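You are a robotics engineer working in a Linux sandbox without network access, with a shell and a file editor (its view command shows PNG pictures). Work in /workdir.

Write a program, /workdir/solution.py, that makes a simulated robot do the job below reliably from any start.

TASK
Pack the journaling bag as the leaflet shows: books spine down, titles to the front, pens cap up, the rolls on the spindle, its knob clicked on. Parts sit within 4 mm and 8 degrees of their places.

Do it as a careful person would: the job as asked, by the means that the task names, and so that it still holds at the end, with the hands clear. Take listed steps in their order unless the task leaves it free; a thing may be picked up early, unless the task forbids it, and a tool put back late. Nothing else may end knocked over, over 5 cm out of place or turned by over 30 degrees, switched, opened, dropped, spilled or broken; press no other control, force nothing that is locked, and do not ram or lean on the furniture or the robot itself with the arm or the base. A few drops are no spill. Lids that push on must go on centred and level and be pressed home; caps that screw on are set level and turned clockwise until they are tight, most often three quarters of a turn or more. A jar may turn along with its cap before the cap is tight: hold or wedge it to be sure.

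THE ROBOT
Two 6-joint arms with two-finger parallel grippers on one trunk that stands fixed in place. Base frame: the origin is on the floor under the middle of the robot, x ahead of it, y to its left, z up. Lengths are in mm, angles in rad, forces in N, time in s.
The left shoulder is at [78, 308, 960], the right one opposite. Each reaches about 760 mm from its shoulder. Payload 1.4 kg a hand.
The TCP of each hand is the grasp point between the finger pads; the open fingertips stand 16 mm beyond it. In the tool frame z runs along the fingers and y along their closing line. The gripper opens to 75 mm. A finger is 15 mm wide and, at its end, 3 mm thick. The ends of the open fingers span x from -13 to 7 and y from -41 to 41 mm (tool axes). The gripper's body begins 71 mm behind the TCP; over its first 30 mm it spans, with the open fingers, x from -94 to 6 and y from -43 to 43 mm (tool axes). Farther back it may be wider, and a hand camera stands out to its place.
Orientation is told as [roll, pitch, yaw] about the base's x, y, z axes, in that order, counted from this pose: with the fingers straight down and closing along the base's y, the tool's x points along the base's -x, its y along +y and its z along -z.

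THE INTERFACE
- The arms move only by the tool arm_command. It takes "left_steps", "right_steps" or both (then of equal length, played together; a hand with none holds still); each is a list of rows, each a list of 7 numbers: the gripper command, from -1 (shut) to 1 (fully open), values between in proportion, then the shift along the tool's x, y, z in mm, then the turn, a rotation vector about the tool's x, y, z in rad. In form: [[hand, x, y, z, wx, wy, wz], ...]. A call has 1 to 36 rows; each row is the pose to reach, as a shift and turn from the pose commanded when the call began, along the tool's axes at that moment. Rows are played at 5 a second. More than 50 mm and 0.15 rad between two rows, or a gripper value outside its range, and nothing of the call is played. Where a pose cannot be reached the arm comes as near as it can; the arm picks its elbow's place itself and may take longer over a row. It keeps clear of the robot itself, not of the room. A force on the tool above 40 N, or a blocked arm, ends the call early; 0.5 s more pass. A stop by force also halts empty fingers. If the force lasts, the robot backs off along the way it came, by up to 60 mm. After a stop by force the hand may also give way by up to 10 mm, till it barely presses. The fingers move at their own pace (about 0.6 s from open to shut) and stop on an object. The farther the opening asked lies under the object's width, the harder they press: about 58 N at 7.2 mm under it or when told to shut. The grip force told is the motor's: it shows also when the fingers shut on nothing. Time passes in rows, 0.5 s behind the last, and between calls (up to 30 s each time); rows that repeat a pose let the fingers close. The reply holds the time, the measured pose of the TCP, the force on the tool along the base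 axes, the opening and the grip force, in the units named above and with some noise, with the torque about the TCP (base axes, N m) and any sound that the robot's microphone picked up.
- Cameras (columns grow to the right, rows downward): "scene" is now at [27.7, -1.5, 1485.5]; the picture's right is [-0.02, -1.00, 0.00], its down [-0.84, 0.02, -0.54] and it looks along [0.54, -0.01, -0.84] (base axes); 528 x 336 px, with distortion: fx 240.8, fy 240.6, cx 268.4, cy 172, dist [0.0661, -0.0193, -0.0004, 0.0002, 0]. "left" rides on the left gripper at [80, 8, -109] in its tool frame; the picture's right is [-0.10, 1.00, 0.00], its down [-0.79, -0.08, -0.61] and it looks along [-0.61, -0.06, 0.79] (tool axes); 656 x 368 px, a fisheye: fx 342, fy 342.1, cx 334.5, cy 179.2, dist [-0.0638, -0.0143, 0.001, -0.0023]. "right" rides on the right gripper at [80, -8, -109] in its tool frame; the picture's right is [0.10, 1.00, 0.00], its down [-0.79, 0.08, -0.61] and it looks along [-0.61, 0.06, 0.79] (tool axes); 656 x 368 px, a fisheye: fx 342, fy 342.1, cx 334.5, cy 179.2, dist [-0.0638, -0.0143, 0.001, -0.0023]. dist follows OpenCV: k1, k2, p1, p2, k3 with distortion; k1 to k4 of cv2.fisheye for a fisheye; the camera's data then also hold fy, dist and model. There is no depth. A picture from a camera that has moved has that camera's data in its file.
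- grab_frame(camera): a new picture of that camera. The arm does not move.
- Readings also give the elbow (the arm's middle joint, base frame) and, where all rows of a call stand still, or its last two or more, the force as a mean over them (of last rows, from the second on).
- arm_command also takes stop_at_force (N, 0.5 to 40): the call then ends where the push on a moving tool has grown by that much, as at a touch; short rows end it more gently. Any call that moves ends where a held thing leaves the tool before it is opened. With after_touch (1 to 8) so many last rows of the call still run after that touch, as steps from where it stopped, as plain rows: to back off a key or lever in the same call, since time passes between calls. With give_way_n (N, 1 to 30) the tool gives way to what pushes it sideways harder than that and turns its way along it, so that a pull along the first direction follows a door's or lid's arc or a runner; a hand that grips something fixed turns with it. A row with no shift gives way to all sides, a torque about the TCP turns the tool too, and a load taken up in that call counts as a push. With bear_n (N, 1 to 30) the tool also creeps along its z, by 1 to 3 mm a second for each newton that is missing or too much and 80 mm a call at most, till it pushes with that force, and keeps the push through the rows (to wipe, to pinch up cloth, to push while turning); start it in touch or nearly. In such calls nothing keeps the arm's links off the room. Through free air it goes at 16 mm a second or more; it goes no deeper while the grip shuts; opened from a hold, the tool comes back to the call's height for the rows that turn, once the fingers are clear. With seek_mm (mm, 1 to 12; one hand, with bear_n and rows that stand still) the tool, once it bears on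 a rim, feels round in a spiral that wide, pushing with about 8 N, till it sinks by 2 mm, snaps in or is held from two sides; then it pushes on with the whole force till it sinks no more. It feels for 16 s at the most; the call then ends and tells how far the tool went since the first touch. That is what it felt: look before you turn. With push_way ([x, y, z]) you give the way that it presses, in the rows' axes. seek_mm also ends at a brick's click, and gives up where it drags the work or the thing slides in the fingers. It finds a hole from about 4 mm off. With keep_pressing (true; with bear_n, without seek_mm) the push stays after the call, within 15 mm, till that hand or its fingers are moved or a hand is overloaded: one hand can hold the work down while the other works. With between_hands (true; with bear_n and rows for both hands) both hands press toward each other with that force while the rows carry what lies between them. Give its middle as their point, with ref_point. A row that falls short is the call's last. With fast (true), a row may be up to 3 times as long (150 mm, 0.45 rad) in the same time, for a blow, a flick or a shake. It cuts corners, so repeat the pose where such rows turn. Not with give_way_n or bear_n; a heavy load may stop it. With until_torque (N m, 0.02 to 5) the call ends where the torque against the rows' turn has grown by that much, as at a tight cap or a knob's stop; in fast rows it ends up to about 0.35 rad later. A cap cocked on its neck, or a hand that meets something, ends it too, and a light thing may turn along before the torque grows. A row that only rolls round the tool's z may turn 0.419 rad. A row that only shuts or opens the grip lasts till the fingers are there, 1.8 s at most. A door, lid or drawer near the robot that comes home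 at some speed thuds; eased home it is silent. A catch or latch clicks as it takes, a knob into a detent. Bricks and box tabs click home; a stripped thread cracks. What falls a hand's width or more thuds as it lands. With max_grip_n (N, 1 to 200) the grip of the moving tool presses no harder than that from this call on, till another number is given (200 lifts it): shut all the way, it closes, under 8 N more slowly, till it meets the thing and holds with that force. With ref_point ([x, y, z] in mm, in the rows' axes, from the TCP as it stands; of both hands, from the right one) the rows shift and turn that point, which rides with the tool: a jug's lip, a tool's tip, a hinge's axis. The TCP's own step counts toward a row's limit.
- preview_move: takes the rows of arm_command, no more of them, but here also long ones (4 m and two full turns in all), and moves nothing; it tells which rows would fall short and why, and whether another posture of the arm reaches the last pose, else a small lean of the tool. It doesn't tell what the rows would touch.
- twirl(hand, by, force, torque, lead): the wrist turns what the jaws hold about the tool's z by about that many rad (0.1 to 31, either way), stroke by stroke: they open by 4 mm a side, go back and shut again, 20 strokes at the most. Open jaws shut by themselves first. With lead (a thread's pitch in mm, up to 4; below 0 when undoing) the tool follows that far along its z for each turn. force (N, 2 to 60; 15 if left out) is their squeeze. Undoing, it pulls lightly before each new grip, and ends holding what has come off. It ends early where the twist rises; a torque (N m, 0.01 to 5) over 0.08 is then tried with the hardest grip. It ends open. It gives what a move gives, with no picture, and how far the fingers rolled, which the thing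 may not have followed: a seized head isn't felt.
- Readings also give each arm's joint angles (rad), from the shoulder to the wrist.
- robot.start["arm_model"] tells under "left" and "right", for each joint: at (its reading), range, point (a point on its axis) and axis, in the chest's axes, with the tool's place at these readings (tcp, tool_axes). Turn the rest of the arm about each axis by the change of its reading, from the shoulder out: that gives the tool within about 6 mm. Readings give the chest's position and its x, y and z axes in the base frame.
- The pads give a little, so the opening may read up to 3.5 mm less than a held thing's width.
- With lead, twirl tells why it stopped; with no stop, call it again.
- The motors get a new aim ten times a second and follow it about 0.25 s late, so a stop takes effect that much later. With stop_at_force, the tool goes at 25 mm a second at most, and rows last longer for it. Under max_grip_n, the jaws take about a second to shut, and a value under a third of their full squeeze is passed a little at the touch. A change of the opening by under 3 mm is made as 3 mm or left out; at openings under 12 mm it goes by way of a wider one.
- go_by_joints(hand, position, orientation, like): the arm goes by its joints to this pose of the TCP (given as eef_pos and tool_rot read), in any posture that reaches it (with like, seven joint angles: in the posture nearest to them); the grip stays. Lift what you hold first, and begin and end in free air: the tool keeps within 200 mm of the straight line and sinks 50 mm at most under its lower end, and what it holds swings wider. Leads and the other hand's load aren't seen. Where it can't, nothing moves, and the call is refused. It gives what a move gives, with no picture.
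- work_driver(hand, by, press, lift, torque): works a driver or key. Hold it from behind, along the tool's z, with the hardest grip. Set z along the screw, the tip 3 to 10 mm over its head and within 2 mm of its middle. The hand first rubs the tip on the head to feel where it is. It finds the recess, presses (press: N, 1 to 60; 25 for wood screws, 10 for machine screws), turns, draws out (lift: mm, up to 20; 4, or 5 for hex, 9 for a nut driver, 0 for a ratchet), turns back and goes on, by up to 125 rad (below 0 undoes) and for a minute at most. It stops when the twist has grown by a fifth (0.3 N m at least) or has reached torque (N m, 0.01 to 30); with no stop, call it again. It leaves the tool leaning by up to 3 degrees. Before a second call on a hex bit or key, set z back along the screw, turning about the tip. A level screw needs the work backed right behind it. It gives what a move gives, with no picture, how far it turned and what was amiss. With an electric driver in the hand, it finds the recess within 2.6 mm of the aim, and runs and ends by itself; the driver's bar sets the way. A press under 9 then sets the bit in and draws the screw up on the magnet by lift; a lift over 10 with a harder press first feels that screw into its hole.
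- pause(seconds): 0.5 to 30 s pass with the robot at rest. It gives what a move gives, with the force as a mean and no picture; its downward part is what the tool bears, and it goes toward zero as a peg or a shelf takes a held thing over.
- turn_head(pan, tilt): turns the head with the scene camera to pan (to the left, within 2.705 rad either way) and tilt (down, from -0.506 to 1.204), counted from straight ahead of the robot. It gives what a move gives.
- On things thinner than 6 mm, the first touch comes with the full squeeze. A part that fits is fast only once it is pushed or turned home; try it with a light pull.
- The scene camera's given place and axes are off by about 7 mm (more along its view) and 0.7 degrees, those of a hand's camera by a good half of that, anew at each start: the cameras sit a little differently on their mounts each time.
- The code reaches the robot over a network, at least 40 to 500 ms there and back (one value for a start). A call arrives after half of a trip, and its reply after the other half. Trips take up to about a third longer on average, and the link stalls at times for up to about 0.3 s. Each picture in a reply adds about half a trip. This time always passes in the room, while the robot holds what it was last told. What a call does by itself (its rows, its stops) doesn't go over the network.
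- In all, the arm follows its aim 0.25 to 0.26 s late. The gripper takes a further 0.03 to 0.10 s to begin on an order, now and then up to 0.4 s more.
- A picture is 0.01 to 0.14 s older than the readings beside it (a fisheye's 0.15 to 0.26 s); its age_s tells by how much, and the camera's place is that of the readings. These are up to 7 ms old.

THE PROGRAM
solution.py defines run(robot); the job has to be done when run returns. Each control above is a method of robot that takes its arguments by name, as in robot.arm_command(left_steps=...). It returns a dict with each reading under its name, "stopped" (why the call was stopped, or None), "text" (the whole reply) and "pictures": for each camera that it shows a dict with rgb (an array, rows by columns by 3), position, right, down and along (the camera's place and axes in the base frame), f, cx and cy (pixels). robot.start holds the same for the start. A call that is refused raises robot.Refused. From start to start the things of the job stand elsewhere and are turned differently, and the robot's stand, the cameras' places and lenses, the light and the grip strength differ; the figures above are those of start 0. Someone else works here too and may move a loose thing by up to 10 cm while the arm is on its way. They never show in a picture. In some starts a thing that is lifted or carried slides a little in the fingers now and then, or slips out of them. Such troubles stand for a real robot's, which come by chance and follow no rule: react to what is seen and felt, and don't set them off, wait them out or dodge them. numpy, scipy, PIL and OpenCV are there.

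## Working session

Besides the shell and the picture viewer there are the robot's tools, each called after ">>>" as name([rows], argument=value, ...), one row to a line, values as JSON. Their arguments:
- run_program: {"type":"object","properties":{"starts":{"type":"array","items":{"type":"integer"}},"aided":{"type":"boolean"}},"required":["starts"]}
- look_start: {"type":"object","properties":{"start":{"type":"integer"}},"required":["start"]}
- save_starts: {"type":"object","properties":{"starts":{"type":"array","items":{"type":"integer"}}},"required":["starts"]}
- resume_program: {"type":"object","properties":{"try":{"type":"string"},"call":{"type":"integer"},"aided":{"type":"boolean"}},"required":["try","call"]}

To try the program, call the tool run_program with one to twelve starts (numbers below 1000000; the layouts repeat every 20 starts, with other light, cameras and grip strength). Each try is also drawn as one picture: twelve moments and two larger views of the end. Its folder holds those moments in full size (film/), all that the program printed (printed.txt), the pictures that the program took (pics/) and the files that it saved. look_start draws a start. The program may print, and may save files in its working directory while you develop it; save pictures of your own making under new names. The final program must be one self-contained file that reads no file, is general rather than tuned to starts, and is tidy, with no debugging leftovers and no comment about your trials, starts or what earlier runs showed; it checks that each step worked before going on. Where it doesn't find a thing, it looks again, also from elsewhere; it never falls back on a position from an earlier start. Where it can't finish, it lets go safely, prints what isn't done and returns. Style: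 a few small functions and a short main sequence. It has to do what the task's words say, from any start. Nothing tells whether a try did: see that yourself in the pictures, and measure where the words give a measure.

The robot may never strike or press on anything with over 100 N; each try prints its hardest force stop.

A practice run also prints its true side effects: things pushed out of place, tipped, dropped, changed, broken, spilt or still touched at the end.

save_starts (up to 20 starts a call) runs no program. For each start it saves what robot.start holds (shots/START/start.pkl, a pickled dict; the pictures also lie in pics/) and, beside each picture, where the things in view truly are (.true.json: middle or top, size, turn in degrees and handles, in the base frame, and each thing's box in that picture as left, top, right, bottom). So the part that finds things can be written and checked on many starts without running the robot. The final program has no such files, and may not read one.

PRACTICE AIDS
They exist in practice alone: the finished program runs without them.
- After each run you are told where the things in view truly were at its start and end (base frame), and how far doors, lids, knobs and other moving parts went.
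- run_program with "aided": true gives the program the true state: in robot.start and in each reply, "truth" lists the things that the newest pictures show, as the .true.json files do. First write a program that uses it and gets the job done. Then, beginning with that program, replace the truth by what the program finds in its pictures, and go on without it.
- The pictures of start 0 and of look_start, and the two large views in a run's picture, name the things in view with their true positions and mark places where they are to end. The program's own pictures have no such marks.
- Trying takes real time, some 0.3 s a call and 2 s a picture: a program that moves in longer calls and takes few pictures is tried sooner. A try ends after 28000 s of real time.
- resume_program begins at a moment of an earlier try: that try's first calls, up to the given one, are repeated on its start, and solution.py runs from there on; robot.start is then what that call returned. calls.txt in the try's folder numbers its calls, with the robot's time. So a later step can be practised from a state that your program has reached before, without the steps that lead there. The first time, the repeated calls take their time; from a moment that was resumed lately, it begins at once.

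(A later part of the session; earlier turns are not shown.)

```bash
cd /workdir; cat src/p1_geometry.py src/p2_solids.py
```

```text
"""Pack the journaling bag as its leaflet shows.

Every thing is a small model of convex solids. The models' outlines are fitted to the camera
pictures, and one Kalman filter keeps the places of the things together with the errors of the
arms and cameras. Each part is looked at, gripped, measured in the hand, set into its place and
looked at again. Lengths are in mm, angles in rad; poses are 4 x 4 matrices.
"""
import functools
import itertools
from dataclasses import dataclass

import cv2
import numpy as np
from scipy import ndimage
from scipy.spatial import ConvexHull
from scipy.spatial.transform import Rotation

TABLE_Z = 750.0
DOWN = np.diag([-1.0, 1.0, -1.0, 1.0])      # the tool's axes with the fingers straight down
inverse = np.linalg.inv


# ---------------------------------------------------------------- poses and kinematics

def shift(x=0.0, y=0.0, z=0.0):
    x, y, z = np.broadcast_arrays(x, y, z)
    pose = np.tile(np.eye(4), x.shape + (1, 1))
    pose[..., :3, 3] = np.stack([x, y, z], -1)
    return pose


def spin(axis, angle):
    """The turn about the x (0), y (1) or z (2) axis."""
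    angle = np.asarray(angle, float)
    pose = np.tile(np.eye(4), angle.shape + (1, 1))
    i, j = (axis + 1) % 3, (axis + 2) % 3
    pose[..., i, i] = pose[..., j, j] = np.cos(angle)
    pose[..., j, i], pose[..., i, j] = np.sin(angle), -np.sin(angle)
    return pose


def pose_of(step):
    """The pose for a shift and a rotation vector, six numbers."""
    step = np.asarray(step, float)
    pose = shift(step[..., 0], step[..., 1], step[..., 2])
    pose[..., :3, :3] = Rotation.from_rotvec(step[..., 3:]).as_matrix()
    return pose


def step_of(pose):
    return np.concatenate([pose[..., :3, 3], Rotation.from_matrix(pose[..., :3, :3]).as_rotvec()], -1)


def apply(pose, points):
    return np.asarray(points, float) @ np.swapaxes(pose[..., :3, :3], -1, -2) + pose[..., None, :3, 3]


def skew(v):
    return np.cross(np.eye(3), np.asarray(v)[..., None, :])


def adjoint(pose):
    """Carries a small step in the pose's own frame over into the frame it is given in."""
    turn = pose[:3, :3]
    return np.block([[turn, skew(pose[:3, 3]) @ turn], [np.zeros((3, 3)), turn]])


def unit(v):
    return v / (np.linalg.norm(v, axis=-1, keepdims=True) + 1e-12)


def heading(pose):
    return np.arctan2(pose[..., 1, 0], pose[..., 0, 0])


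def on_table(x, y, yaw):
    return shift(x, y, TABLE_Z) @ spin(2, yaw)


SHOULDER, UPPER_ARM, FOREARM, WRIST = 20.0, 264.0, (245.0, 60.0), 74.0
WRIST_IN_TOOL = np.array([-44.0, 0.0, -166.3])


def arm_base(side):
    return shift(60.0, -300.0 * side, 960.0)


def link_frames(side, q):
    """Shoulder, elbow, wrist and tool frames for six joint angles; side is 1 for the right arm."""
    q = np.moveaxis(np.asarray(q, float), -1, 0)
    shoulder = arm_base(side) @ spin(2, side * q[0]) @ shift(SHOULDER) @ spin(1, q[1])
    elbow = shoulder @ shift(z=UPPER_ARM) @ spin(1, q[2] - np.pi / 2)
    wrist = elbow @ shift(FOREARM[0], 0, FOREARM[1]) @ spin(1, q[3] - np.pi / 2)
    tool = (wrist @ shift(z=-WRIST) @ spin(0, side * (np.pi / 2 - q[4])) @ spin(2, -side * q[5])
            @ DOWN @ shift(*-WRIST_IN_TOOL))
    return shoulder, elbow, wrist, tool


def forward(side, q):
    return link_frames(side, q)[-1]


def backward(side, tool):
    """The joint angles, elbow up, for a tool pose; the elbow is straight where it is out of reach."""
    tool = inverse(arm_base(side)) @ tool
    wrist = apply(tool, [WRIST_IN_TOOL])[..., 0, :]
    azimuth = np.arctan2(wrist[..., 1], wrist[..., 0])
    turn = spin(2, -azimuth) @ tool @ DOWN
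    pitch = np.arctan2(turn[..., 0, 2], turn[..., 2, 2])
    out = np.hypot(wrist[..., 0], wrist[..., 1]) - SHOULDER + WRIST * np.sin(pitch)
    up = wrist[..., 2] + WRIST * np.cos(pitch)
    fore = np.hypot(*FOREARM)
    bend = np.arccos(np.clip((out ** 2 + up ** 2 - UPPER_ARM ** 2 - fore ** 2) / (2 * UPPER_ARM * fore), -1, 1))
    shoulder = np.arctan2(out, up) - np.arctan2(fore * np.sin(bend), UPPER_ARM + fore * np.cos(bend))
    elbow = bend + np.arctan2(FOREARM[1], FOREARM[0])
    return np.stack([side * azimuth, shoulder, elbow, pitch - shoulder - elbow + np.pi,
                     np.pi / 2 + side * np.arcsin(np.clip(turn[..., 1, 2], -1, 1)),
                     -side * np.arctan2(turn[..., 1, 0], turn[..., 1, 1])], -1)


# ---------------------------------------------------------------- solids and shapes

FAR = 3000.0


def box(length, width, low, high, x=0.0, y=0.0):
    return np.array(list(itertools.product((x - length / 2, x + length / 2), (y - width / 2, y + width / 2),
                                           (low, high))))


def drum(diameter, low, high, x=0.0, y=0.0):
    angle = np.linspace(0, 2 * np.pi, 24, endpoint=False)
    ring = np.c_[np.cos(angle), np.sin(angle)] * diameter * 0.503 + (x, y)
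    return np.vstack([np.c_[ring, np.full(24, z)] for z in (low, high)])


def hull(*corner_sets):
    return np.vstack(corner_sets)


class Solid:
    """A convex body of one colour, less the convex holes that are cut out of it."""

    def __init__(self, corners, colour, *holes):
        self.colour, self.holes = np.array(colour, float), holes
        body = ConvexHull(corners)
        self.corners, self.triangles = body.points[body.vertices], body.points[body.simplices]
        self.low, self.high, self.round = corners.min(0), corners.max(0), len(self.corners) > 24
        self.centre = (self.low + self.high) / 2
        self.radius = np.linalg.norm(corners - self.centre, axis=1).max()
        self.planes, face = np.unique(body.equations.round(5) + 0.0, axis=0, return_inverse=True)
        face = face.ravel()
        i, k = np.nonzero(face[:, None] < face[body.neighbors])
        start, end = self.triangles[i, (k + 1) % 3], self.triangles[i, (k + 2) % 3]
        counts = np.ceil(np.linalg.norm(end - start, axis=1) / 1.5).astype(int)
        edge = np.repeat(np.arange(len(i)), counts)
        share = np.concatenate([(np.arange(n) + 0.5) / n for n in counts])[:, None]
        run = (end - start)[edge]
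        sides = self.planes[face[i], :3], self.planes[face[body.neighbors[i, k]], :3]
        # Each row: a point on an edge, the piece of edge it stands for, the normals of the two faces.
        self.edges = np.stack([start[edge] + share * run, run / counts[edge, None], sides[0][edge], sides[1][edge]], 1)

    def span(self, eye, rays):
        """Where rays enter and leave the body, and the normals of the faces there."""
        slope = rays @ self.planes[:, :3].T + 1e-12
        reach = -(self.planes @ np.append(eye, 1)) / slope
        enter, leave = np.where(slope < 0, reach, 0), np.where(slope > 0, reach, np.inf)
        return enter.max(1), leave.min(1), self.planes[enter.argmax(1), :3], self.planes[leave.argmin(1), :3]

    def cast(self, eye, rays):
        """Distance, colour and normal of what the rays hit."""
        depth, leave, normal, _ = self.span(eye, rays)
        colour = np.tile(self.colour, (len(rays), 1))
        for hole in self.holes:
            near = np.flatnonzero(toward(hole, eye, rays))
            first, last, _, wall = hole.span(eye, rays[near])
            inside = (first <= depth[near]) & (depth[near] < last)
            near = near[inside]
            depth[near], colour[near], normal[near] = last[inside], hole.colour, -wall[inside]
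        return np.where(depth < leave, depth, np.inf), colour, normal

    def moved(self, pose):
        return Solid(apply(pose, self.corners), self.colour, *[hole.moved(pose) for hole in self.holes])

    def outside(self, points):
        """How far points lie outside the body; less than zero within it."""
        return (points @ self.planes[:, :3].T + self.planes[:, 3]).max(1)

    def skin(self, gap):
        """Points all over the surface, about `gap` apart."""
        points = []
        for a, b, c in self.triangles:
            n = int(np.linalg.norm([a - b, b - c, c - a], axis=1).max() / gap * 1.5) + 1
            i, j = np.triu_indices(n + 1)
            points.append(a + np.outer(i, b - a) / n + np.outer(n - j, c - a) / n)
        points = np.vstack(points)
        points = points[np.unique((points / gap).round(), axis=0, return_index=True)[1]]
        for hole in self.holes:
            points = points[hole.outside(points) > 0]
        return points


def toward(body, eye, rays):
    """Which rays pass through the sphere round a solid or shape."""
    offset = body.centre - eye
    room = offset @ offset - body.radius ** 2
    return rays @ offset > (np.sqrt(room) if room > 0 else -np.inf)


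class Shape:
    """A set of solids in one frame."""

    def __init__(self, *solids):
        self.solids = solids
        corners = np.vstack([solid.corners for solid in solids])
        self.low, self.high, self.round = corners.min(0), corners.max(0), all(solid.round for solid in solids)
        self.centre = (self.low + self.high) / 2
        self.radius = np.linalg.norm(corners - self.centre, axis=1).max()
        mouths = [hole.edges[hole.edges[:, 0, 2] > hole.corners[:, 2].max() - 1e-3] for solid in solids for hole in solid.holes]
        self.edges = np.vstack([solid.edges for solid in solids] + mouths)
        self.mouth = np.arange(len(self.edges)) >= len(self.edges) - sum(map(len, mouths))

    def skin(self):
        return np.vstack([solid.skin(2.5) for solid in self.solids])

    def contours(self, eye):
        """The edges that may show from a place: the solids' outlines and the mouths of their holes."""
        facing = np.einsum('nij,nj->ni', self.edges[:, 2:], eye - self.edges[:, 0]) > 0
        return self.edges[(facing[:, 0] != facing[:, 1]) | self.mouth, :2]


def cast(scene, eye, rays):
    """Distance and colour of what rays hit first: the table, or one of the scene's shapes at their poses."""
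    depth = np.minimum((TABLE_Z - 2 - eye[2]) / np.minimum(rays[:, 2], -1e-6), FAR)
    colour = np.tile(TABLE_COLOUR, (len(rays), 1))
    for shape, pose in scene:
        own_eye, own_rays = (eye - pose[:3, 3]) @ pose[:3, :3], rays @ pose[:3, :3]
        passing = np.flatnonzero(toward(shape, own_eye, own_rays))
        for solid in shape.solids if len(passing) else ():
            near = passing[toward(solid, own_eye, own_rays[passing])]
            if len(near):
                distance, paint, normal = solid.cast(own_eye, own_rays[near])
                hit = distance < depth[near]
                light = 0.58 + 0.42 * np.maximum(normal[hit] @ pose[2, :3], 0)
                depth[near[hit]], colour[near[hit]] = distance[hit], paint[hit] * light[:, None]
    return depth, colour
```

```bash
cd /workdir; cat src/p3_things.py src/p4_belief.py
```

```text
# ---------------------------------------------------------------- what the things look like

TABLE_COLOUR = np.array([98.0, 78.0, 67.0])
WHITE, CREAM, WOOD, LEATHER = (238, 234, 230), (228, 218, 200), (160, 118, 76), (142, 118, 94)
FELT, CANVAS, SHADE, STEEL = (98, 102, 96), (210, 202, 192), (42, 42, 40), (76, 78, 84)
DECK_Z, RIM_Z, RACK_Z, BLOCK_Z = 55.0, 83.3, 28.0, 36.0      # heights; the deck is the top of the bag's insert
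SPINDLE = (85.0, 32.0)
# Cuts through a finger: z, x of its far edge, y of its inner and outer face.
FINGER = [(16, -6, 0.3, 3.3), (-9, -25, 0.3, 7.4), (-50, -64, 3.6, 24), (-63, -64, 4.6, 24)]

# name: length, thickness, height, colour, y of its slot in the bag, y of its slot in the rack
BOOKS = {'ticket album': (125, 10, 80, (140, 105, 165), -0.8, -57), 'pocket diary': (140, 12, 92, (205, 115, 65), 16.7, -19),
         'sketchbook': (148, 14, 105, (45, 120, 120), 36.0, 19), 'travel journal': (160, 16, 120, (100, 75, 65), 57.3, 57)}
ROLLS = {'teal roll': (60, 125, 128), 'cream roll': (204, 196, 178), 'black roll': (62, 60, 61)}
# name: colour, place in the block; in the bag they stand in this order from the left
PENS = {'red pen': ((185, 62, 58), (0, 23)), 'orange pen': ((198, 112, 50), (-52, 69)), 'green pen': ((85, 145, 88), (52, -23)),
        'blue pen': ((58, 92, 168), (0, 69)), 'purple pen': ((118, 77, 155), (52, 23))}
# The bag's holes. name: x, y, depth, and the diameter or the length and width
HOLES = {**{name: (-45, book[4], 40, book[0] + 3, book[1] + 2) for name, book in BOOKS.items()},
         'eraser': (-99.8, -53.8, 22, 24, 13.8), 'correction roller': (-40, -53.8, 22, 31.8, 17.8),
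         'peg stamp': (22, -53.8, 22, 19.7, 19.7), 'ink pad': (85.8, -53.8, 22, 37.8, 18.7),
         'paste stick': (101.8, -20.9, 35, 21.3), 'ruler': (52, -27.9, 45, 27.5, 5.1),
         **{name: (-110 + 30 * i, -27.9, 45, 13.5) for i, name in enumerate(PENS)}}


def bag_shape():
    holes = [Solid((drum if len(size) == 1 else box)(*size, DECK_Z - depth, DECK_Z + 0.01, x, y), SHADE)
             for x, y, depth, *size in HOLES.values()]
    rim = [apply(shift(x, y, RIM_Z) @ spin(axis, np.pi / 2), drum(5.2, -half, half))
           for x, y, axis, half in ((0, -72.5, 1, 132), (0, 72.5, 1, 132), (-132.5, 0, 0, 72), (132.5, 0, 0, 72))]
    return Shape(Solid(box(266, 146.4, 0, RIM_Z), CANVAS, Solid(box(261.2, 141, 3, RIM_Z + 0.01), CANVAS)),
                 Solid(box(261.2, 141, 3, DECK_Z), FELT, *holes), *[Solid(rod, LEATHER) for rod in rim],
                 Solid(hull(drum(27.6, DECK_Z, 98.3, *SPINDLE), drum(22.5, 98.3, 101, *SPINDLE)), (210, 165, 118)),
                 Solid(hull(drum(7.8, 101, 109.5, *SPINDLE), drum(5.5, 109.5, 111, *SPINDLE)), (210, 165, 118)),
                 Solid(box(44, 0.6, 40, 66, 0, -73.5), (125, 62, 32)))


def rack_shape():
    slots = [Solid(box(length + 4, width + 3, 6, RACK_Z + 0.01, 0, y), (50, 38, 25)) for length, width, _, _, _, y in BOOKS.values()]
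    return Shape(Solid(box(180, 150, 0, RACK_Z), WOOD, *slots))


def block_shape():
    pockets = [drum(14.7, 6, BLOCK_Z + 0.01, *at) for _, at in PENS.values()] + [drum(22.3, 18, BLOCK_Z + 0.01, 0, -23)]
    pockets += [box(length, width, 18, BLOCK_Z + 0.01, x, y) for length, width, x, y in (
        (28, 6, -52, 23), (24, 14, -52, -69), (32, 18, -52, -23), (20, 20, 0, -69), (38, 19, 52, -69))]
    return Shape(Solid(box(160, 175, 0, BLOCK_Z), WOOD, *[Solid(pocket, (70, 55, 40)) for pocket in pockets]))


def book_shape(length, width, height, colour):
    covers = [Solid(box(length, 1.5, 0, height, 0, side * (width - 1.5) / 2), colour) for side in (-1, 1)]
    return Shape(*covers, Solid(box(length, width - 3, 0, 2), colour),
                 Solid(box(length - 4.5, width - 3, 2, height - 3.5), CREAM),
                 Solid(box(length + 0.4, width + 0.4, height - 16, height - 11), (55, 52, 50)),
                 Solid(box(22, 0.3, height * 0.2, height * 0.76, -length * 0.22, -width / 2), CREAM))


def roll_shape(colour):
    return Shape(Solid(drum(41, 0, 15), colour, Solid(drum(33, -0.01, 15.01), CREAM)),
                 Solid(drum(33, 0, 15), CREAM, Solid(drum(30, -0.01, 15.01), (160, 152, 148))))


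def pen_shape(colour):
    return Shape(Solid(drum(12, 0, 88), WHITE), Solid(drum(12.2, 61, 67), colour),
                 Solid(hull(drum(12.7, 88, 133), drum(9.5, 133, 135)), colour))


@functools.lru_cache(maxsize=8)
def gripper_shape(side, opening):
    """The fingers and the palm in the tool's axes; side is 1 for the right hand."""
    solids = [Solid(box(100, 100, -101, -70, -44), STEEL), Solid(box(86, 59, -70, -63, -37, -side * (opening / 2 - 5.5)), STEEL)]
    for way in (-1, 1):
        cuts = [[(x, way * (y + opening / 2), z) for x in (6, far) for y in faces] for z, far, *faces in FINGER]
        solids += [Solid(hull(lower, upper), STEEL) for lower, upper in zip(cuts, cuts[1:])]
    return Shape(*solids)


def part_shapes():
    shapes = {name: book_shape(*book[:4]) for name, book in BOOKS.items()}
    shapes.update({name: roll_shape(colour) for name, colour in ROLLS.items()})
    shapes.update({name: pen_shape(colour) for name, (colour, _) in PENS.items()})
    return shapes | {
        'knob': Shape(Solid(drum(36.5, 0, 4), (85, 68, 59)), Solid(drum(16, 4, 20.5), (120, 92, 73)),
                      Solid(hull(drum(16, 20.5, 20.6), drum(14, 21.9, 22)), (124, 99, 84))),
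        'paste stick': Shape(Solid(drum(20, 0, 12.4), WHITE), Solid(drum(19.2, 12.4, 60.2), (88, 128, 66)),
                             Solid(hull(drum(19.7, 60.2, 84), drum(18, 84, 85)), WHITE)),
        'eraser': Shape(Solid(box(21.6, 11.6, 0, 42), (58, 78, 130)), Solid(box(20.4, 10.8, 42, 60), WHITE)),
        'correction roller': Shape(Solid(box(29, 15, 0, 51), (185, 145, 40)),
                                   Solid(hull(box(25, 11.5, 51, 52), box(8, 11.5, 71, 72)), WHITE)),
        'peg stamp': Shape(Solid(box(18, 18, 0, 59.5), (175, 135, 95)), Solid(box(18, 18, 59.5, 60), (230, 195, 155)),
                           Solid(drum(12, 60, 60.6), (165, 85, 65))),
        'ink pad': Shape(Solid(box(35.4, 16.4, 0, 54), (180, 56, 50)), Solid(box(26, 16.8, 23, 46), WHITE)),
        'ruler': Shape(Solid(box(25.6, 3.6, 0, 150), (255, 245, 200)))}


def homes():
    """Where the parts that come in the rack or the block stand in it."""
    places = {name: ('rack', shift(0, book[5], 6)) for name, book in BOOKS.items()}
    places.update({name: ('block', shift(*at, 6)) for name, (_, at) in PENS.items()})
    return places | {'ruler': ('block', shift(-52, 23, 6)), 'paste stick': ('block', shift(0, -23, 18)),
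                     'eraser': ('block', shift(-52, -69, 18))}


@dataclass
class Place:
    """Where a part goes in a carrier, how deep it goes in there, and in how many turns it looks the same."""
    carrier: str
    pose: np.ndarray
    depth: float
    turns: int


@functools.cache
def leaflet():
    """The parts' places, in the order of the leaflet's steps."""
    alike = dict.fromkeys([*PENS, 'paste stick'], 24) | {'correction roller': 2, 'ink pad': 2, 'peg stamp': 4}
    sunk = [(name, Place('bag', shift(x, y, DECK_Z - depth), depth, alike.get(name, 1))) for name, (x, y, depth, *_) in HOLES.items()]
    stacked = [(name, Place('bag', shift(*SPINDLE, DECK_Z + 15 * i), 45 - 15 * i, 24)) for i, name in enumerate(ROLLS)]
    return dict(sunk[:len(BOOKS)] + stacked + [('knob', Place('bag', shift(*SPINDLE, 101), 10, 24))] + sunk[len(BOOKS):])


# ---------------------------------------------------------------- what is known, and how well

def sigmas(along, up, tip, turn):
    """Standard deviations of a pose: sideways, upward, tipping and turning."""
    return np.array([along, along, up, tip, tip, turn], float)


def covariance(spread):
    """A spread is a row of standard deviations, or a matrix whose columns are such steps."""
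    root = np.diag(spread) if np.ndim(spread) == 1 else spread
    return root @ root.T


class Belief:
    """A Kalman filter over the errors of all nodes: arms, cameras and things."""

    def __init__(self):
        self.cov, self.nodes = np.zeros((0, 0)), []

    def enrol(self, node, spread):
        count = len(self.cov)
        self.cov = np.pad(self.cov, (0, len(spread)))
        self.nodes.append(node)
        slots = np.arange(count, count + len(spread))
        self.fade(slots, spread)
        return slots

    def fade(self, slots, spread, keep=0.0):
        """Keep only a share of what is known of some numbers."""
        self.cov[slots] *= keep
        self.cov[:, slots] *= keep
        self.loosen(slots, np.sqrt(1 - keep ** 2) * np.asarray(spread))

    def loosen(self, slots, spread):
        self.cov[np.ix_(slots, slots)] += covariance(spread)

    def spread_of(self, slope):
        return slope @ self.cov @ slope.T

    def fuse(self, slope, info, pull, final=True):
        """Take in a measurement of `slope @ errors`, given as information matrix and vector.
        One that isn't final only moves the estimates."""
        link = self.cov @ slope.T
        gain = link @ inverse(np.eye(len(info)) + info @ slope @ link)
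        if final:
            self.cov -= gain @ info @ link.T
            self.cov = (self.cov + self.cov.T) / 2
        for node in self.nodes:
            node.absorb(gain[node.slots] @ pull)


class Node:
    """A frame with an uncertain pose on its carrier, or in the room where it has none."""

    def __init__(self, belief, local, spread, carrier=None):
        self.belief, self.local, self.carrier = belief, local, carrier
        self.slots = belief.enrol(self, spread)

    @property
    def pose(self):
        return self.local if self.carrier is None else self.carrier.pose @ self.local

    def slope(self):
        """How the pose, in its own axes, depends on the belief's errors."""
        slope = np.zeros((6, len(self.belief.cov)))
        slope[:, self.slots] = np.eye(6)
        return slope if self.carrier is None else slope + adjoint(inverse(self.local)) @ self.carrier.slope()

    def slope_from(self, other):
        return self.slope() - adjoint(inverse(self.pose) @ other.pose) @ other.slope()

    def absorb(self, step):
        self.local = self.local @ pose_of(step)

    def put(self, local, spread, carrier=None):
        self.local, self.carrier = local, carrier
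        self.belief.fade(self.slots, spread)

    def loosen(self, spread):
        self.belief.loosen(self.slots, spread)


class Thing(Node):
    """A node with a shape; its origin lies under its middle, with x along its length and y to its back."""

    def __init__(self, belief, name, shape):
        super().__init__(belief, np.eye(4), np.zeros(6))
        self.name, self.shape, self.found = name, shape, False

    def put(self, local, spread, carrier=None):
        super().put(local, spread, carrier)
        self.found = True


class ArmModel:
    """Where a tool truly is for its joint readings. The unknowns are joint offsets, the base's
    place, sag under gravity, play in the first joint and a small rest that changes along the way."""
    WANDER = np.array([0.5, 0.5, 0.5, 0.003, 0.003, 0.003])
    SPREAD = np.r_[[0.035] * 6, 4, 4, 4, 0.02, 0.02, 0.01, [0.015] * 4, 0.002, WANDER]

    def __init__(self, belief, side):
        self.belief, self.side = belief, side
        self.errors = np.zeros(len(self.SPREAD))
        self.errors[16] = -0.0027
        self.slots = belief.enrol(self, self.SPREAD)
        self.joints, self.swing, self.pose = None, 0.0, None

    def true_pose(self, joints, errors=None):
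        errors = self.errors if errors is None else errors
        shoulder, elbow, wrist, tool = link_frames(self.side, joints)
        hand = apply(tool, [(-44, 0, -100)])[..., 0, :]
        outward = spin(2, self.side * joints[..., 0])[..., :3, :2]
        out = [np.einsum('...i,...ij->...j', p - arm_base(self.side)[:3, 3], outward)
               for p in (elbow[..., :3, 3], wrist[..., :3, 3], hand)]
        levers = np.stack([out[0][..., 0] + out[2][..., 0], out[2][..., 0] - out[0][..., 0],
                           out[2][..., 0] - out[1][..., 0], out[2][..., 1]], -1) / (700, 400, 200, 200)
        bent = joints + errors[..., :6]
        bent[..., 1:5] += levers * errors[..., 12:16]
        bent[..., 0] += self.swing * errors[..., 16]
        base = arm_base(self.side)
        return base @ pose_of(errors[..., 6:12]) @ inverse(base) @ forward(self.side, bent) @ pose_of(errors[..., 17:])

    def joints_for(self, pose):
        """The joint readings at which the tool truly has this pose."""
        aim = pose
        for _ in range(4):
            joints = backward(self.side, aim)
            aim = forward(self.side, joints) @ inverse(self.true_pose(joints)) @ pose
        return backward(self.side, aim)

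    def read(self, reading):
        joints = backward(self.side, reading)
        if self.joints is not None:
            way = np.linalg.norm(step_of(inverse(forward(self.side, self.joints)) @ reading) * (1, 1, 1, 200, 200, 200))
            keep = np.exp(-max(way - 0.3, 0) / 150)
            self.errors[17:] *= keep
            self.belief.fade(self.slots[17:], self.WANDER, keep)
            self.swing = np.clip(self.swing + (joints[0] - self.joints[0]) / 0.0027, -1, 1)
        self.joints, self.pose = joints, self.true_pose(joints)

    def slope(self):
        nudges = np.diag(self.SPREAD * 1e-3)
        slope = np.zeros((6, len(self.belief.cov)))
        slope[:, self.slots] = step_of(inverse(self.pose) @ self.true_pose(self.joints, self.errors + nudges)).T / nudges.diagonal()
        return slope

    def absorb(self, step):
        self.errors += step
        self.pose = self.true_pose(self.joints)
```

```bash
cd /workdir; cat src/p5_vision.py src/p6_arms.py
```

```text
# ---------------------------------------------------------------- fitting outlines to pictures

TONE_AXES = np.array([[0.3, 1.8, 0.9], [0.5, -1.8, 0.9], [0.2, 0.0, -1.8]], np.float32)
MODEL_ERROR = np.diag(np.square([0.12, 0.12, 0.25, 0.002, 0.002, 0.001]))
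RANDOM = np.random.default_rng(0)


def tone(rgb):
    """Brightness and two colour differences; their contrasts don't depend on exposure or colour cast."""
    return np.log(np.asarray(rgb, np.float32) + 12) @ TONE_AXES


def grid(*ticks):
    return np.stack(np.meshgrid(*ticks), -1).reshape(-1, len(ticks))


def lookup(image, pixels, method=cv2.INTER_LINEAR):
    pixels = pixels.astype(np.float32)
    rows = pixels.reshape(-1, pixels.shape[-2], 2)
    values = [cv2.remap(image, rows[i:i + 30000], None, method, borderMode=cv2.BORDER_REPLICATE)
              for i in range(0, len(rows), 30000)]
    return np.concatenate(values).reshape(pixels.shape[:-1] + image.shape[2:])


def given_pose(picture):
    pose = shift(*picture['position'])
    pose[:3, :3] = Rotation.from_matrix(np.c_[picture['right'], picture['down'], picture['along']]).as_matrix()
    return pose


@functools.lru_cache(maxsize=5)
def layers_of(view):
    """A view's colours and tones with the grain smoothed out, and its tones smoothed more."""
    rgb = cv2.GaussianBlur(np.asarray(view.picture['rgb'], np.float32), (0, 0), 0.6)
    return rgb, tone(rgb), cv2.GaussianBlur(tone(view.picture['rgb']), (0, 0), 1.1)


class View:
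    """A picture with the pose it was taken from, and the shapes and poses of the hands in it."""
    COARSE = np.array([164, 92])        # the size of its depth map

    def __init__(self, picture, pose, hands):
        self.picture, self.pose, self.hands = picture, pose, hands
        self.lens, self.fisheye = np.array(picture['dist'], float), picture['model'] == 'fisheye'
        self.focal, self.middle = np.array([picture['f'], picture['fy']]), np.array([picture['cx'], picture['cy']])
        self.size, self.depths = np.array(picture['rgb'].shape[1::-1]), None

    def project(self, points):
        """The pixels of points given in the camera's axes."""
        across, k = np.linalg.norm(points[..., :2], axis=-1, keepdims=True) + 1e-9, self.lens
        angle = np.arctan2(across, points[..., 2:])
        if self.fisheye:
            radius = angle * np.polyval([k[3], k[2], k[1], k[0], 1], np.minimum(angle, 1.2) ** 2)
        else:
            radius = np.tan(np.minimum(angle, 1.2))
            radius = radius * np.polyval([k[4], k[1], k[0], 1], np.minimum(radius, 1.8) ** 2)
        return points[..., :2] / across * radius * self.focal + self.middle

    def rays(self, pixels):
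        """The directions in the room that pixels look along."""
        angles = np.linspace(0, 1.05, 50)
        radii = (self.project(np.c_[np.sin(angles), 0 * angles, np.cos(angles)]) - self.middle)[:, 0] / self.focal[0]
        offsets = (pixels - self.middle) / self.focal
        angle = np.interp(np.linalg.norm(offsets, axis=1), radii, angles)[:, None]
        return np.c_[unit(offsets) * np.sin(angle), np.cos(angle)] @ self.pose[:3, :3].T

    def screen(self, scene):
        """Work out how far the view reaches at and round each pixel before a hand or a shape of the scene is in the way."""
        pixels = (grid(*map(np.arange, self.COARSE)) + 0.5) * self.size / self.COARSE - 0.5
        depth, colour = cast(self.hands + scene, self.pose[:3, 3], self.rays(pixels))
        depth = np.where((colour == TABLE_COLOUR).all(1), FAR, depth) * self.shows(pixels, 2)
        self.depths = cv2.erode(depth.reshape(self.COARSE[::-1]).astype(np.float32), np.ones((3, 3)), borderValue=0)

    def depth_at(self, pixels):
        return lookup(self.depths, (pixels + 0.5) * np.float32(self.COARSE / self.size) - 0.5, cv2.INTER_NEAREST)

    def sharpness(self, points):
        """From 0 to 1: how well the view shows some points of the room."""
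        points = apply(inverse(self.pose), points)
        distance, pixels = np.linalg.norm(points, axis=-1), self.project(points)
        return (self.depth_at(pixels) > distance - 10) * self.shows(pixels) * np.minimum(1, 330 / distance) ** 4

    def shows(self, pixels, border=3):
        inside = ((pixels > border) & (pixels < self.size - 1 - border)).all(-1)
        return inside & (np.linalg.norm((pixels - self.middle) / self.focal, axis=-1) < (0.93 if self.fisheye else 2))


def dot(a, b):
    return np.einsum('...i,...i', a, b)


def agreement(inner, outer, own, expected):
    """From 0 to 1: how much the tones on both sides of an edge show the contrast expected there,
    or at least the thing's own tone against some other background."""
    seen, due = inner - outer, dot(expected, expected)
    power = dot(seen, seen)
    contrast = np.exp(-(power + due - 2 * dot(seen, expected)) / (0.15 + 0.9 * due))
    leeway = 1 / (np.float32([0.7, 0.1, 0.1]) + np.float32([0, 0.25, 0.25]) * dot(own[..., 1:], own[..., 1:])[..., None])
    colour = np.exp(-dot((inner - own) ** 2, leeway)) - np.exp(-dot((outer - own) ** 2, leeway))
    return power / (power + 0.003 + 0.03 * np.minimum(due, 1)) * np.maximum(contrast, 0.8 * colour)


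class Outline:
    """The edges that a shape should show in a view, with the contrast expected across each."""

    def __init__(self, view, shape, pose, scene, most=500):
        self.view, self.seen_as = view, inverse(view.pose) @ pose
        eye = inverse(self.seen_as)[:3, 3]
        points, runs = np.swapaxes(shape.contours(eye), 0, 1)
        pixels = self.project(points)
        along = self.project(points + runs) - pixels
        length = np.linalg.norm(along, axis=1) * view.shows(pixels)
        gap = max(2.5, length.sum() / most / 2)
        picked = np.diff(np.floor(np.cumsum(length) / gap), prepend=0) > 0
        points, runs, pixels, along = points[picked], runs[picked], pixels[picked], along[picked]
        normals = unit(along[:, ::-1] * (1, -1))
        aside = unit(np.cross(points - eye, runs))
        aside *= 1.5 / (((self.project(points + aside) - pixels) * normals).sum(1, keepdims=True) + 1e-9)
        sights = apply(pose, np.vstack([points, points + aside, points - aside])) - view.pose[:3, 3]
        depth, colour = cast([(shape, pose), *view.hands, *scene], view.pose[:3, 3], unit(sights))
        depth, tones = depth.reshape(3, -1), tone(colour).reshape(3, -1, 3)
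        inward = np.where(depth[1] < depth[2], 1, -1).astype(np.float32)[:, None]
        own, expected = np.where(inward > 0, tones[1], tones[2]), (tones[1] - tones[2]) * inward
        distance, normals = np.linalg.norm(points - eye, axis=1), normals * inward
        strength = np.linalg.norm(expected, axis=1)
        kept = (depth[0] > distance - 1) & (depth.min(0) > distance - 40) & (strength > 0.08)
        self.points, self.pixels, self.normals, self.expected = points[kept], pixels[kept], normals[kept], expected[kept]
        self.own, self.distance, self.weights = own[kept], distance[kept], np.tanh(strength[kept] / 0.4) * gap / 2.5
        self.length = self.weights.sum() * 2.5
        lens = np.stack([self.project(self.points + 0.1 * axis) - self.pixels for axis in np.eye(3)], -1) / 0.1
        self.slopes = np.concatenate([lens, -lens @ skew(self.points)], -1)     # pixels per step of the pose

    def project(self, points):
        return self.view.project(apply(self.seen_as, points))

    def moved(self, steps):
        return self.pixels.astype(np.float32) + np.tensordot(steps, self.slopes, (1, 2)).astype(np.float32)

    def rate(self, steps):
        """How well the picture bears out each edge after each of some steps of the pose."""
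        pixels, aside = self.moved(steps), 1.7 * self.normals.astype(np.float32)
        _, _, soft = layers_of(self.view)
        return agreement(lookup(soft, pixels + aside), lookup(soft, pixels - aside), self.own, self.expected)

    def match(self, step, reach):
        """How far the picture's edges lie from the outline after a step, and how like it they are."""
        along = np.arange(-reach - 1.5, reach + 1.6, 0.5)
        strips = self.moved(step[None])[0, :, None] + self.normals[:, None] * along[:, None]
        rgb, tones = [lookup(layer, strips) for layer in layers_of(self.view)[:2]]
        like = agreement(tones[:, 6:], tones[:, :-6], self.own[:, None], self.expected[:, None])
        rise = np.linalg.norm(rgb[:, 2:] - rgb[:, :-2], axis=-1)
        before, peak, after = rise[:, 1:-3], rise[:, 2:-2], rise[:, 3:-1]
        like = like * ((peak >= before) & (peak > after))
        best = np.arange(len(like)), (like * np.sqrt(peak) * np.exp(-(along[3:-3] / reach) ** 2)).argmax(1)
        fraction = (before - after)[best] / np.minimum((before + after - 2 * peak)[best], -1e-6)
        return along[3:-3][best[1]] + 0.25 * np.clip(fraction, -1, 1), like[best]


def align(view, shape, pose, spread, scene):
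    """The step of the pose, within its covariance, after which the outline fits best."""
    values, vectors = np.linalg.eigh(spread)
    root, best = vectors * np.sqrt(np.maximum(values, 0)), np.zeros(6)
    for scale in (1.4, 0.5, 0.2, 0.08):
        outline = Outline(view, shape, pose @ pose_of(root @ best), scene, most=200)
        if len(outline.weights) < 8:
            break
        effect = np.einsum('nij,ni->nj', outline.slopes, outline.normals) @ root * scale
        pixels = np.linalg.svd(effect, compute_uv=False) / np.sqrt(len(effect))
        if pixels[0] < 0.6:
            break
        tries = RANDOM.normal(size=(int(min(60 * np.prod(1 + pixels), 6000)), 6)) * scale
        tries[0] = 0
        fit = outline.rate(tries @ root.T) @ outline.weights / outline.weights.sum()
        best = best + tries[(fit - 0.003 * np.square(best + tries).sum(1)).argmax()]
    return root @ best


@dataclass
class Fit:
    """An outline's fit: the step to the pose seen, what the picture tells of that step, the share
    of the outline that was found, and the outline's length in pixels."""
    step: np.ndarray
    info: np.ndarray
    pull: np.ndarray
    quality: float
    length: float


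def fit_outline(view, shape, pose, spread, scene):
    start = align(view, shape, pose, spread, scene)
    outline = Outline(view, shape, pose @ pose_of(start), scene)
    if len(outline.weights) < 8:
        return Fit(start, np.zeros((6, 6)), np.zeros(6), 0.0, 0.0)
    effect, step = np.einsum('nij,ni->nj', outline.slopes, outline.normals), np.zeros(6)
    for reach in (3.0, 2.0, 1.5, 1.5):
        offsets, like = outline.match(step, reach)
        offsets = offsets + effect @ step
        for _ in range(3):
            miss = offsets - effect @ step
            weights = like / (1 + (miss / (0.3 * reach)) ** 2) / 0.6 ** 2
            info = effect.T * weights @ effect
            pull = effect.T * weights @ offsets + info @ start
            step = spread @ np.linalg.solve(np.eye(6) + info @ spread, pull) - start
    quality = like * np.exp(-miss ** 2) @ outline.weights / outline.weights.sum()
    damping = inverse(np.eye(6) + info @ MODEL_ERROR)
    return Fit(start + step, damping @ info, damping @ pull, quality, outline.length)


class Patch:
    """How a shape and the table round it should look in a view."""

    def __init__(self, view, shape, pose):
        self.view, eye = view, view.pose[:3, 3]
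        corners = view.project(apply(inverse(view.pose) @ pose, hull(*[solid.corners for solid in shape.solids])))
        rim = cv2.convexHull(corners.astype(np.float32))
        border = 0.2 * np.sqrt(cv2.contourArea(rim)) + 1
        self.gap = border / 2.5
        pixels = grid(*[np.arange(low - border, high + border, self.gap) for low, high in zip(corners.min(0), corners.max(0))])
        rays = view.rays(pixels[[cv2.pointPolygonTest(rim, pixel, True) > -border for pixel in pixels.tolist()]])
        self.distance, colour = cast([(shape, pose)], eye, rays)
        self.points, self.tones = apply(inverse(view.pose), eye + rays * self.distance[:, None]), tone(colour)

    def seek(self, reach, fineness=1.0):
        """The shift along the table, up to `reach` either way, after which the picture is most like
        the patch; that likeness, up to 1; and the share of the patch that is in sight."""
        view = self.view
        pixels = view.project(self.points)
        slopes = np.stack([view.project(self.points + way) - pixels for way in view.pose[:2, :3]])
        count = 2 * reach * np.linalg.norm(slopes[:, 0], axis=1).max() * fineness / self.gap
        shifts = grid(*[np.linspace(-reach, reach, int(count) + 2)] * 2)
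        pixels = pixels.astype(np.float32) + np.tensordot(shifts.astype(np.float32), slopes.astype(np.float32), 1)
        weights = (view.depth_at(pixels) > self.distance - 10).astype(np.float32)
        seen, count = lookup(layers_of(view)[2], pixels) * weights[..., None], weights.sum(1) + 1e-3
        own, other = weights @ self.tones, seen.sum(1)
        shared = seen.reshape(len(seen), -1) @ self.tones.ravel() - dot(own, other) / count
        power = weights @ dot(self.tones, self.tones) + dot(seen, seen).sum(1) - (dot(own, own) + dot(other, other)) / count
        like, share = 2 * shared / (power + 1e-3 * count + 1e-3), count / len(self.tones)
        best = (like * np.minimum(share, 0.8)).argmax()
        return shift(*shifts[best]), like[best], share[best]


def search(view, shape, region, stances, cell, within):
    """The best pose of a shape on the table for each of its stances and each cell of a region (x from, to,
    y from, to) that lies within some distance of the camera, as a list of score and pose."""
    found = []
    for middle in grid(*[np.arange(low + cell / 2, high + cell / 2, cell) for low, high in (region[:2], region[2:])]):
        sight = apply(inverse(view.pose), [(*middle, TABLE_Z)])
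        distance = np.linalg.norm(sight)
        if distance < within and view.shows(view.project(sight), -0.3 * cell * view.focal[0] / distance)[0]:
            for pose in on_table(*middle, 0) @ stances:
                move, like, share = Patch(view, shape, pose).seek(cell / 2)
                found.append((like * min(share, 0.8), move @ pose))
    return found


def appraise(views, shape, pose, scene):
    """From 0 to 1: how well the best of some views bear out a shape near a pose on the table; and the pose seen."""
    samples = apply(pose, shape.skin[::len(shape.skin) // 30 + 1])
    weights = np.array([view.sharpness(samples).mean() for view in views])
    total, weight, poses = 0.0, 0.1, [(0.0, pose)]
    for i in np.argsort(-weights)[:min(4, np.count_nonzero(weights))]:
        seen = Patch(views[i], shape, pose).seek(10, 2)[0] @ pose
        upright = adjoint(inverse(seen) @ shift(*seen[:3, 3])) * sigmas(2, 1, 0.005, 0.25)
        fit = fit_outline(views[i], shape, seen, covariance(upright), scene)
        seen = seen @ pose_of(fit.step)
        score = (2 * fit.quality + Patch(views[i], shape, seen).seek(1, 2)[1]) / 3
        total, weight = total + weights[i] * score, weight + weights[i]
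        poses.append((weights[i] * score ** 3, seen))
    return total / weight, max(poses, key=lambda entry: entry[0])[1]


# ---------------------------------------------------------------- driving an arm

JOINT_RANGE = np.array([[-2.5, -1.45, 0.45, -1.41, 0.1, -1.98], [2.9, 2.0, 2.9, 1.41, 3.04, 1.98]])
FRICTION = np.array([4, 15, 9, 7, 6, 6]) / 1000     # how far each joint trails its command
SAG = 0.015         # the most that a joint hangs back beyond that
WIDE_OPEN = 75.0
PAD = 8.0           # the middle of the finger pads lies this far beyond the TCP


class Mishap(Exception):
    """A step did not go as it should."""


def way_along(poses):
    """The way gone along a row of poses; a turn counts as at the end of a long lever."""
    steps = step_of(inverse(poses[:-1]) @ poses[1:])
    return np.r_[0, np.cumsum(np.maximum(np.linalg.norm(steps[:, :3], axis=1), 330 * np.linalg.norm(steps[:, 3:], axis=1)))]


class Arm(ArmModel):
    """An arm with its gripper and camera. The joint angles last commanded, `aim`, lead those
    that are meant by the `trail` of friction and by the `sag` that is left."""

    def __init__(self, robot, belief, name):
        super().__init__(belief, 1 if name == 'right' else -1)
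        self.robot, self.name, self.parked = robot, name, False
        self.held, self.gripped = None, 0.0
        self.note(robot.start)
        self.mount = inverse(forward(self.side, self.joints)) @ given_pose(robot.start['pictures'][name])
        self.camera = Node(belief, self.mount, [2, 2, 4, 0.005, 0.005, 0.005], self)
        self.asked = WIDE_OPEN
        self.relax()

    @property
    def shape(self):
        return gripper_shape(self.side, round(self.opening, 1))

    @property
    def meant(self):
        return self.aim - self.trail - self.sag

    @property
    def range(self):
        """The joints' range as they read it; the wrist's stop lies where it truly is."""
        return JOINT_RANGE - np.eye(6)[3] * max(self.errors[3], -0.04)

    def leeway(self, joints):
        return np.minimum(joints - self.range[0], self.range[1] - joints).min(-1)

    def relax(self):
        self.aim, self.trail, self.sag = self.joints, np.zeros(6), np.zeros(6)

    def note(self, reply):
        reading = shift(*reply[self.name + '_eef_pos'])
        reading[:3, :3] = Rotation.from_euler('xyz', reply[self.name + '_tool_rot']).as_matrix()
        self.read(reading @ DOWN)
        self.reply, self.opening = reply, reply[self.name + '_gripper_width']
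        self.force = np.array(reply[self.name + '_force'])

    def play(self, path, **options):
        """Command joint angles row by row. Tells whether all were played."""
        for rows in np.array_split(path, (len(path) + 35) // 36):
            steps = step_of(inverse(forward(self.side, self.aim)) @ forward(self.side, rows))
            steps = np.c_[np.full(len(rows), self.asked / WIDE_OPEN * 2 - 1), steps]
            self.note(self.robot.arm_command(**{self.name + '_steps': steps.tolist()}, **options))
            self.aim = rows[-1]
            if self.reply['stopped']:
                self.relax()
                return False
        return True

    def paced(self, path, pace):
        """Rows along a path of joint angles, `pace` apart, that start and end gently."""
        path = np.vstack([self.meant, path])
        way = way_along(forward(self.side, path)) + 1e-6 * np.arange(len(path))
        count = int(way[-1] / pace) + 3
        speed = np.minimum(np.minimum(np.arange(count), np.arange(count)[::-1]) + 1, 3)
        return np.stack([np.interp(np.cumsum(speed) / speed.sum() * way[-1], way, joint) for joint in path.T], 1)

    def follow(self, path, pace=32.0, touching=False):
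        """Go along a path of joint angles, with each joint led by as much as it trails. Unless the
        tool is to touch something, it has to get there, and what it falls short by is learnt."""
        rows, leads = self.paced(np.clip(path, *self.range), pace), []
        for move in np.diff(np.vstack([self.meant, rows]), axis=0):
            self.trail = np.clip(self.trail + 3 * move, -FRICTION, FRICTION)
            leads.append(self.trail + self.sag)
        rows = rows + leads
        if not self.play(np.vstack([rows, rows[-1]])):
            raise Mishap(f'the {self.name} arm was stopped')
        if self.held and self.opening < 0.6 * self.gripped:
            raise Mishap(f'the {self.held.name} has slipped out')
        if not touching:
            if np.linalg.norm((forward(self.side, self.meant) - forward(self.side, self.joints))[:3, 3]) > 13:
                raise Mishap(f'the {self.name} arm is held up')
            lag = self.aim - self.joints
            self.trail = np.where(np.abs(self.trail) < FRICTION, np.clip(lag - self.sag, -FRICTION, FRICTION), self.trail)
            self.sag = np.clip(self.sag + 0.75 * (lag - self.trail - self.sag), -SAG, SAG)
            self.trail = lag - self.sag

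    def set_grip(self, opening, **options):
        self.asked = float(np.clip(opening, 0, WIDE_OPEN))
        self.play(np.tile(self.aim, (3, 1)), **options)

    def photo(self):
        picture = self.robot.grab_frame(camera=self.name)['pictures'][self.name]
        self.read(given_pose(picture) @ inverse(self.mount))
        return picture
```

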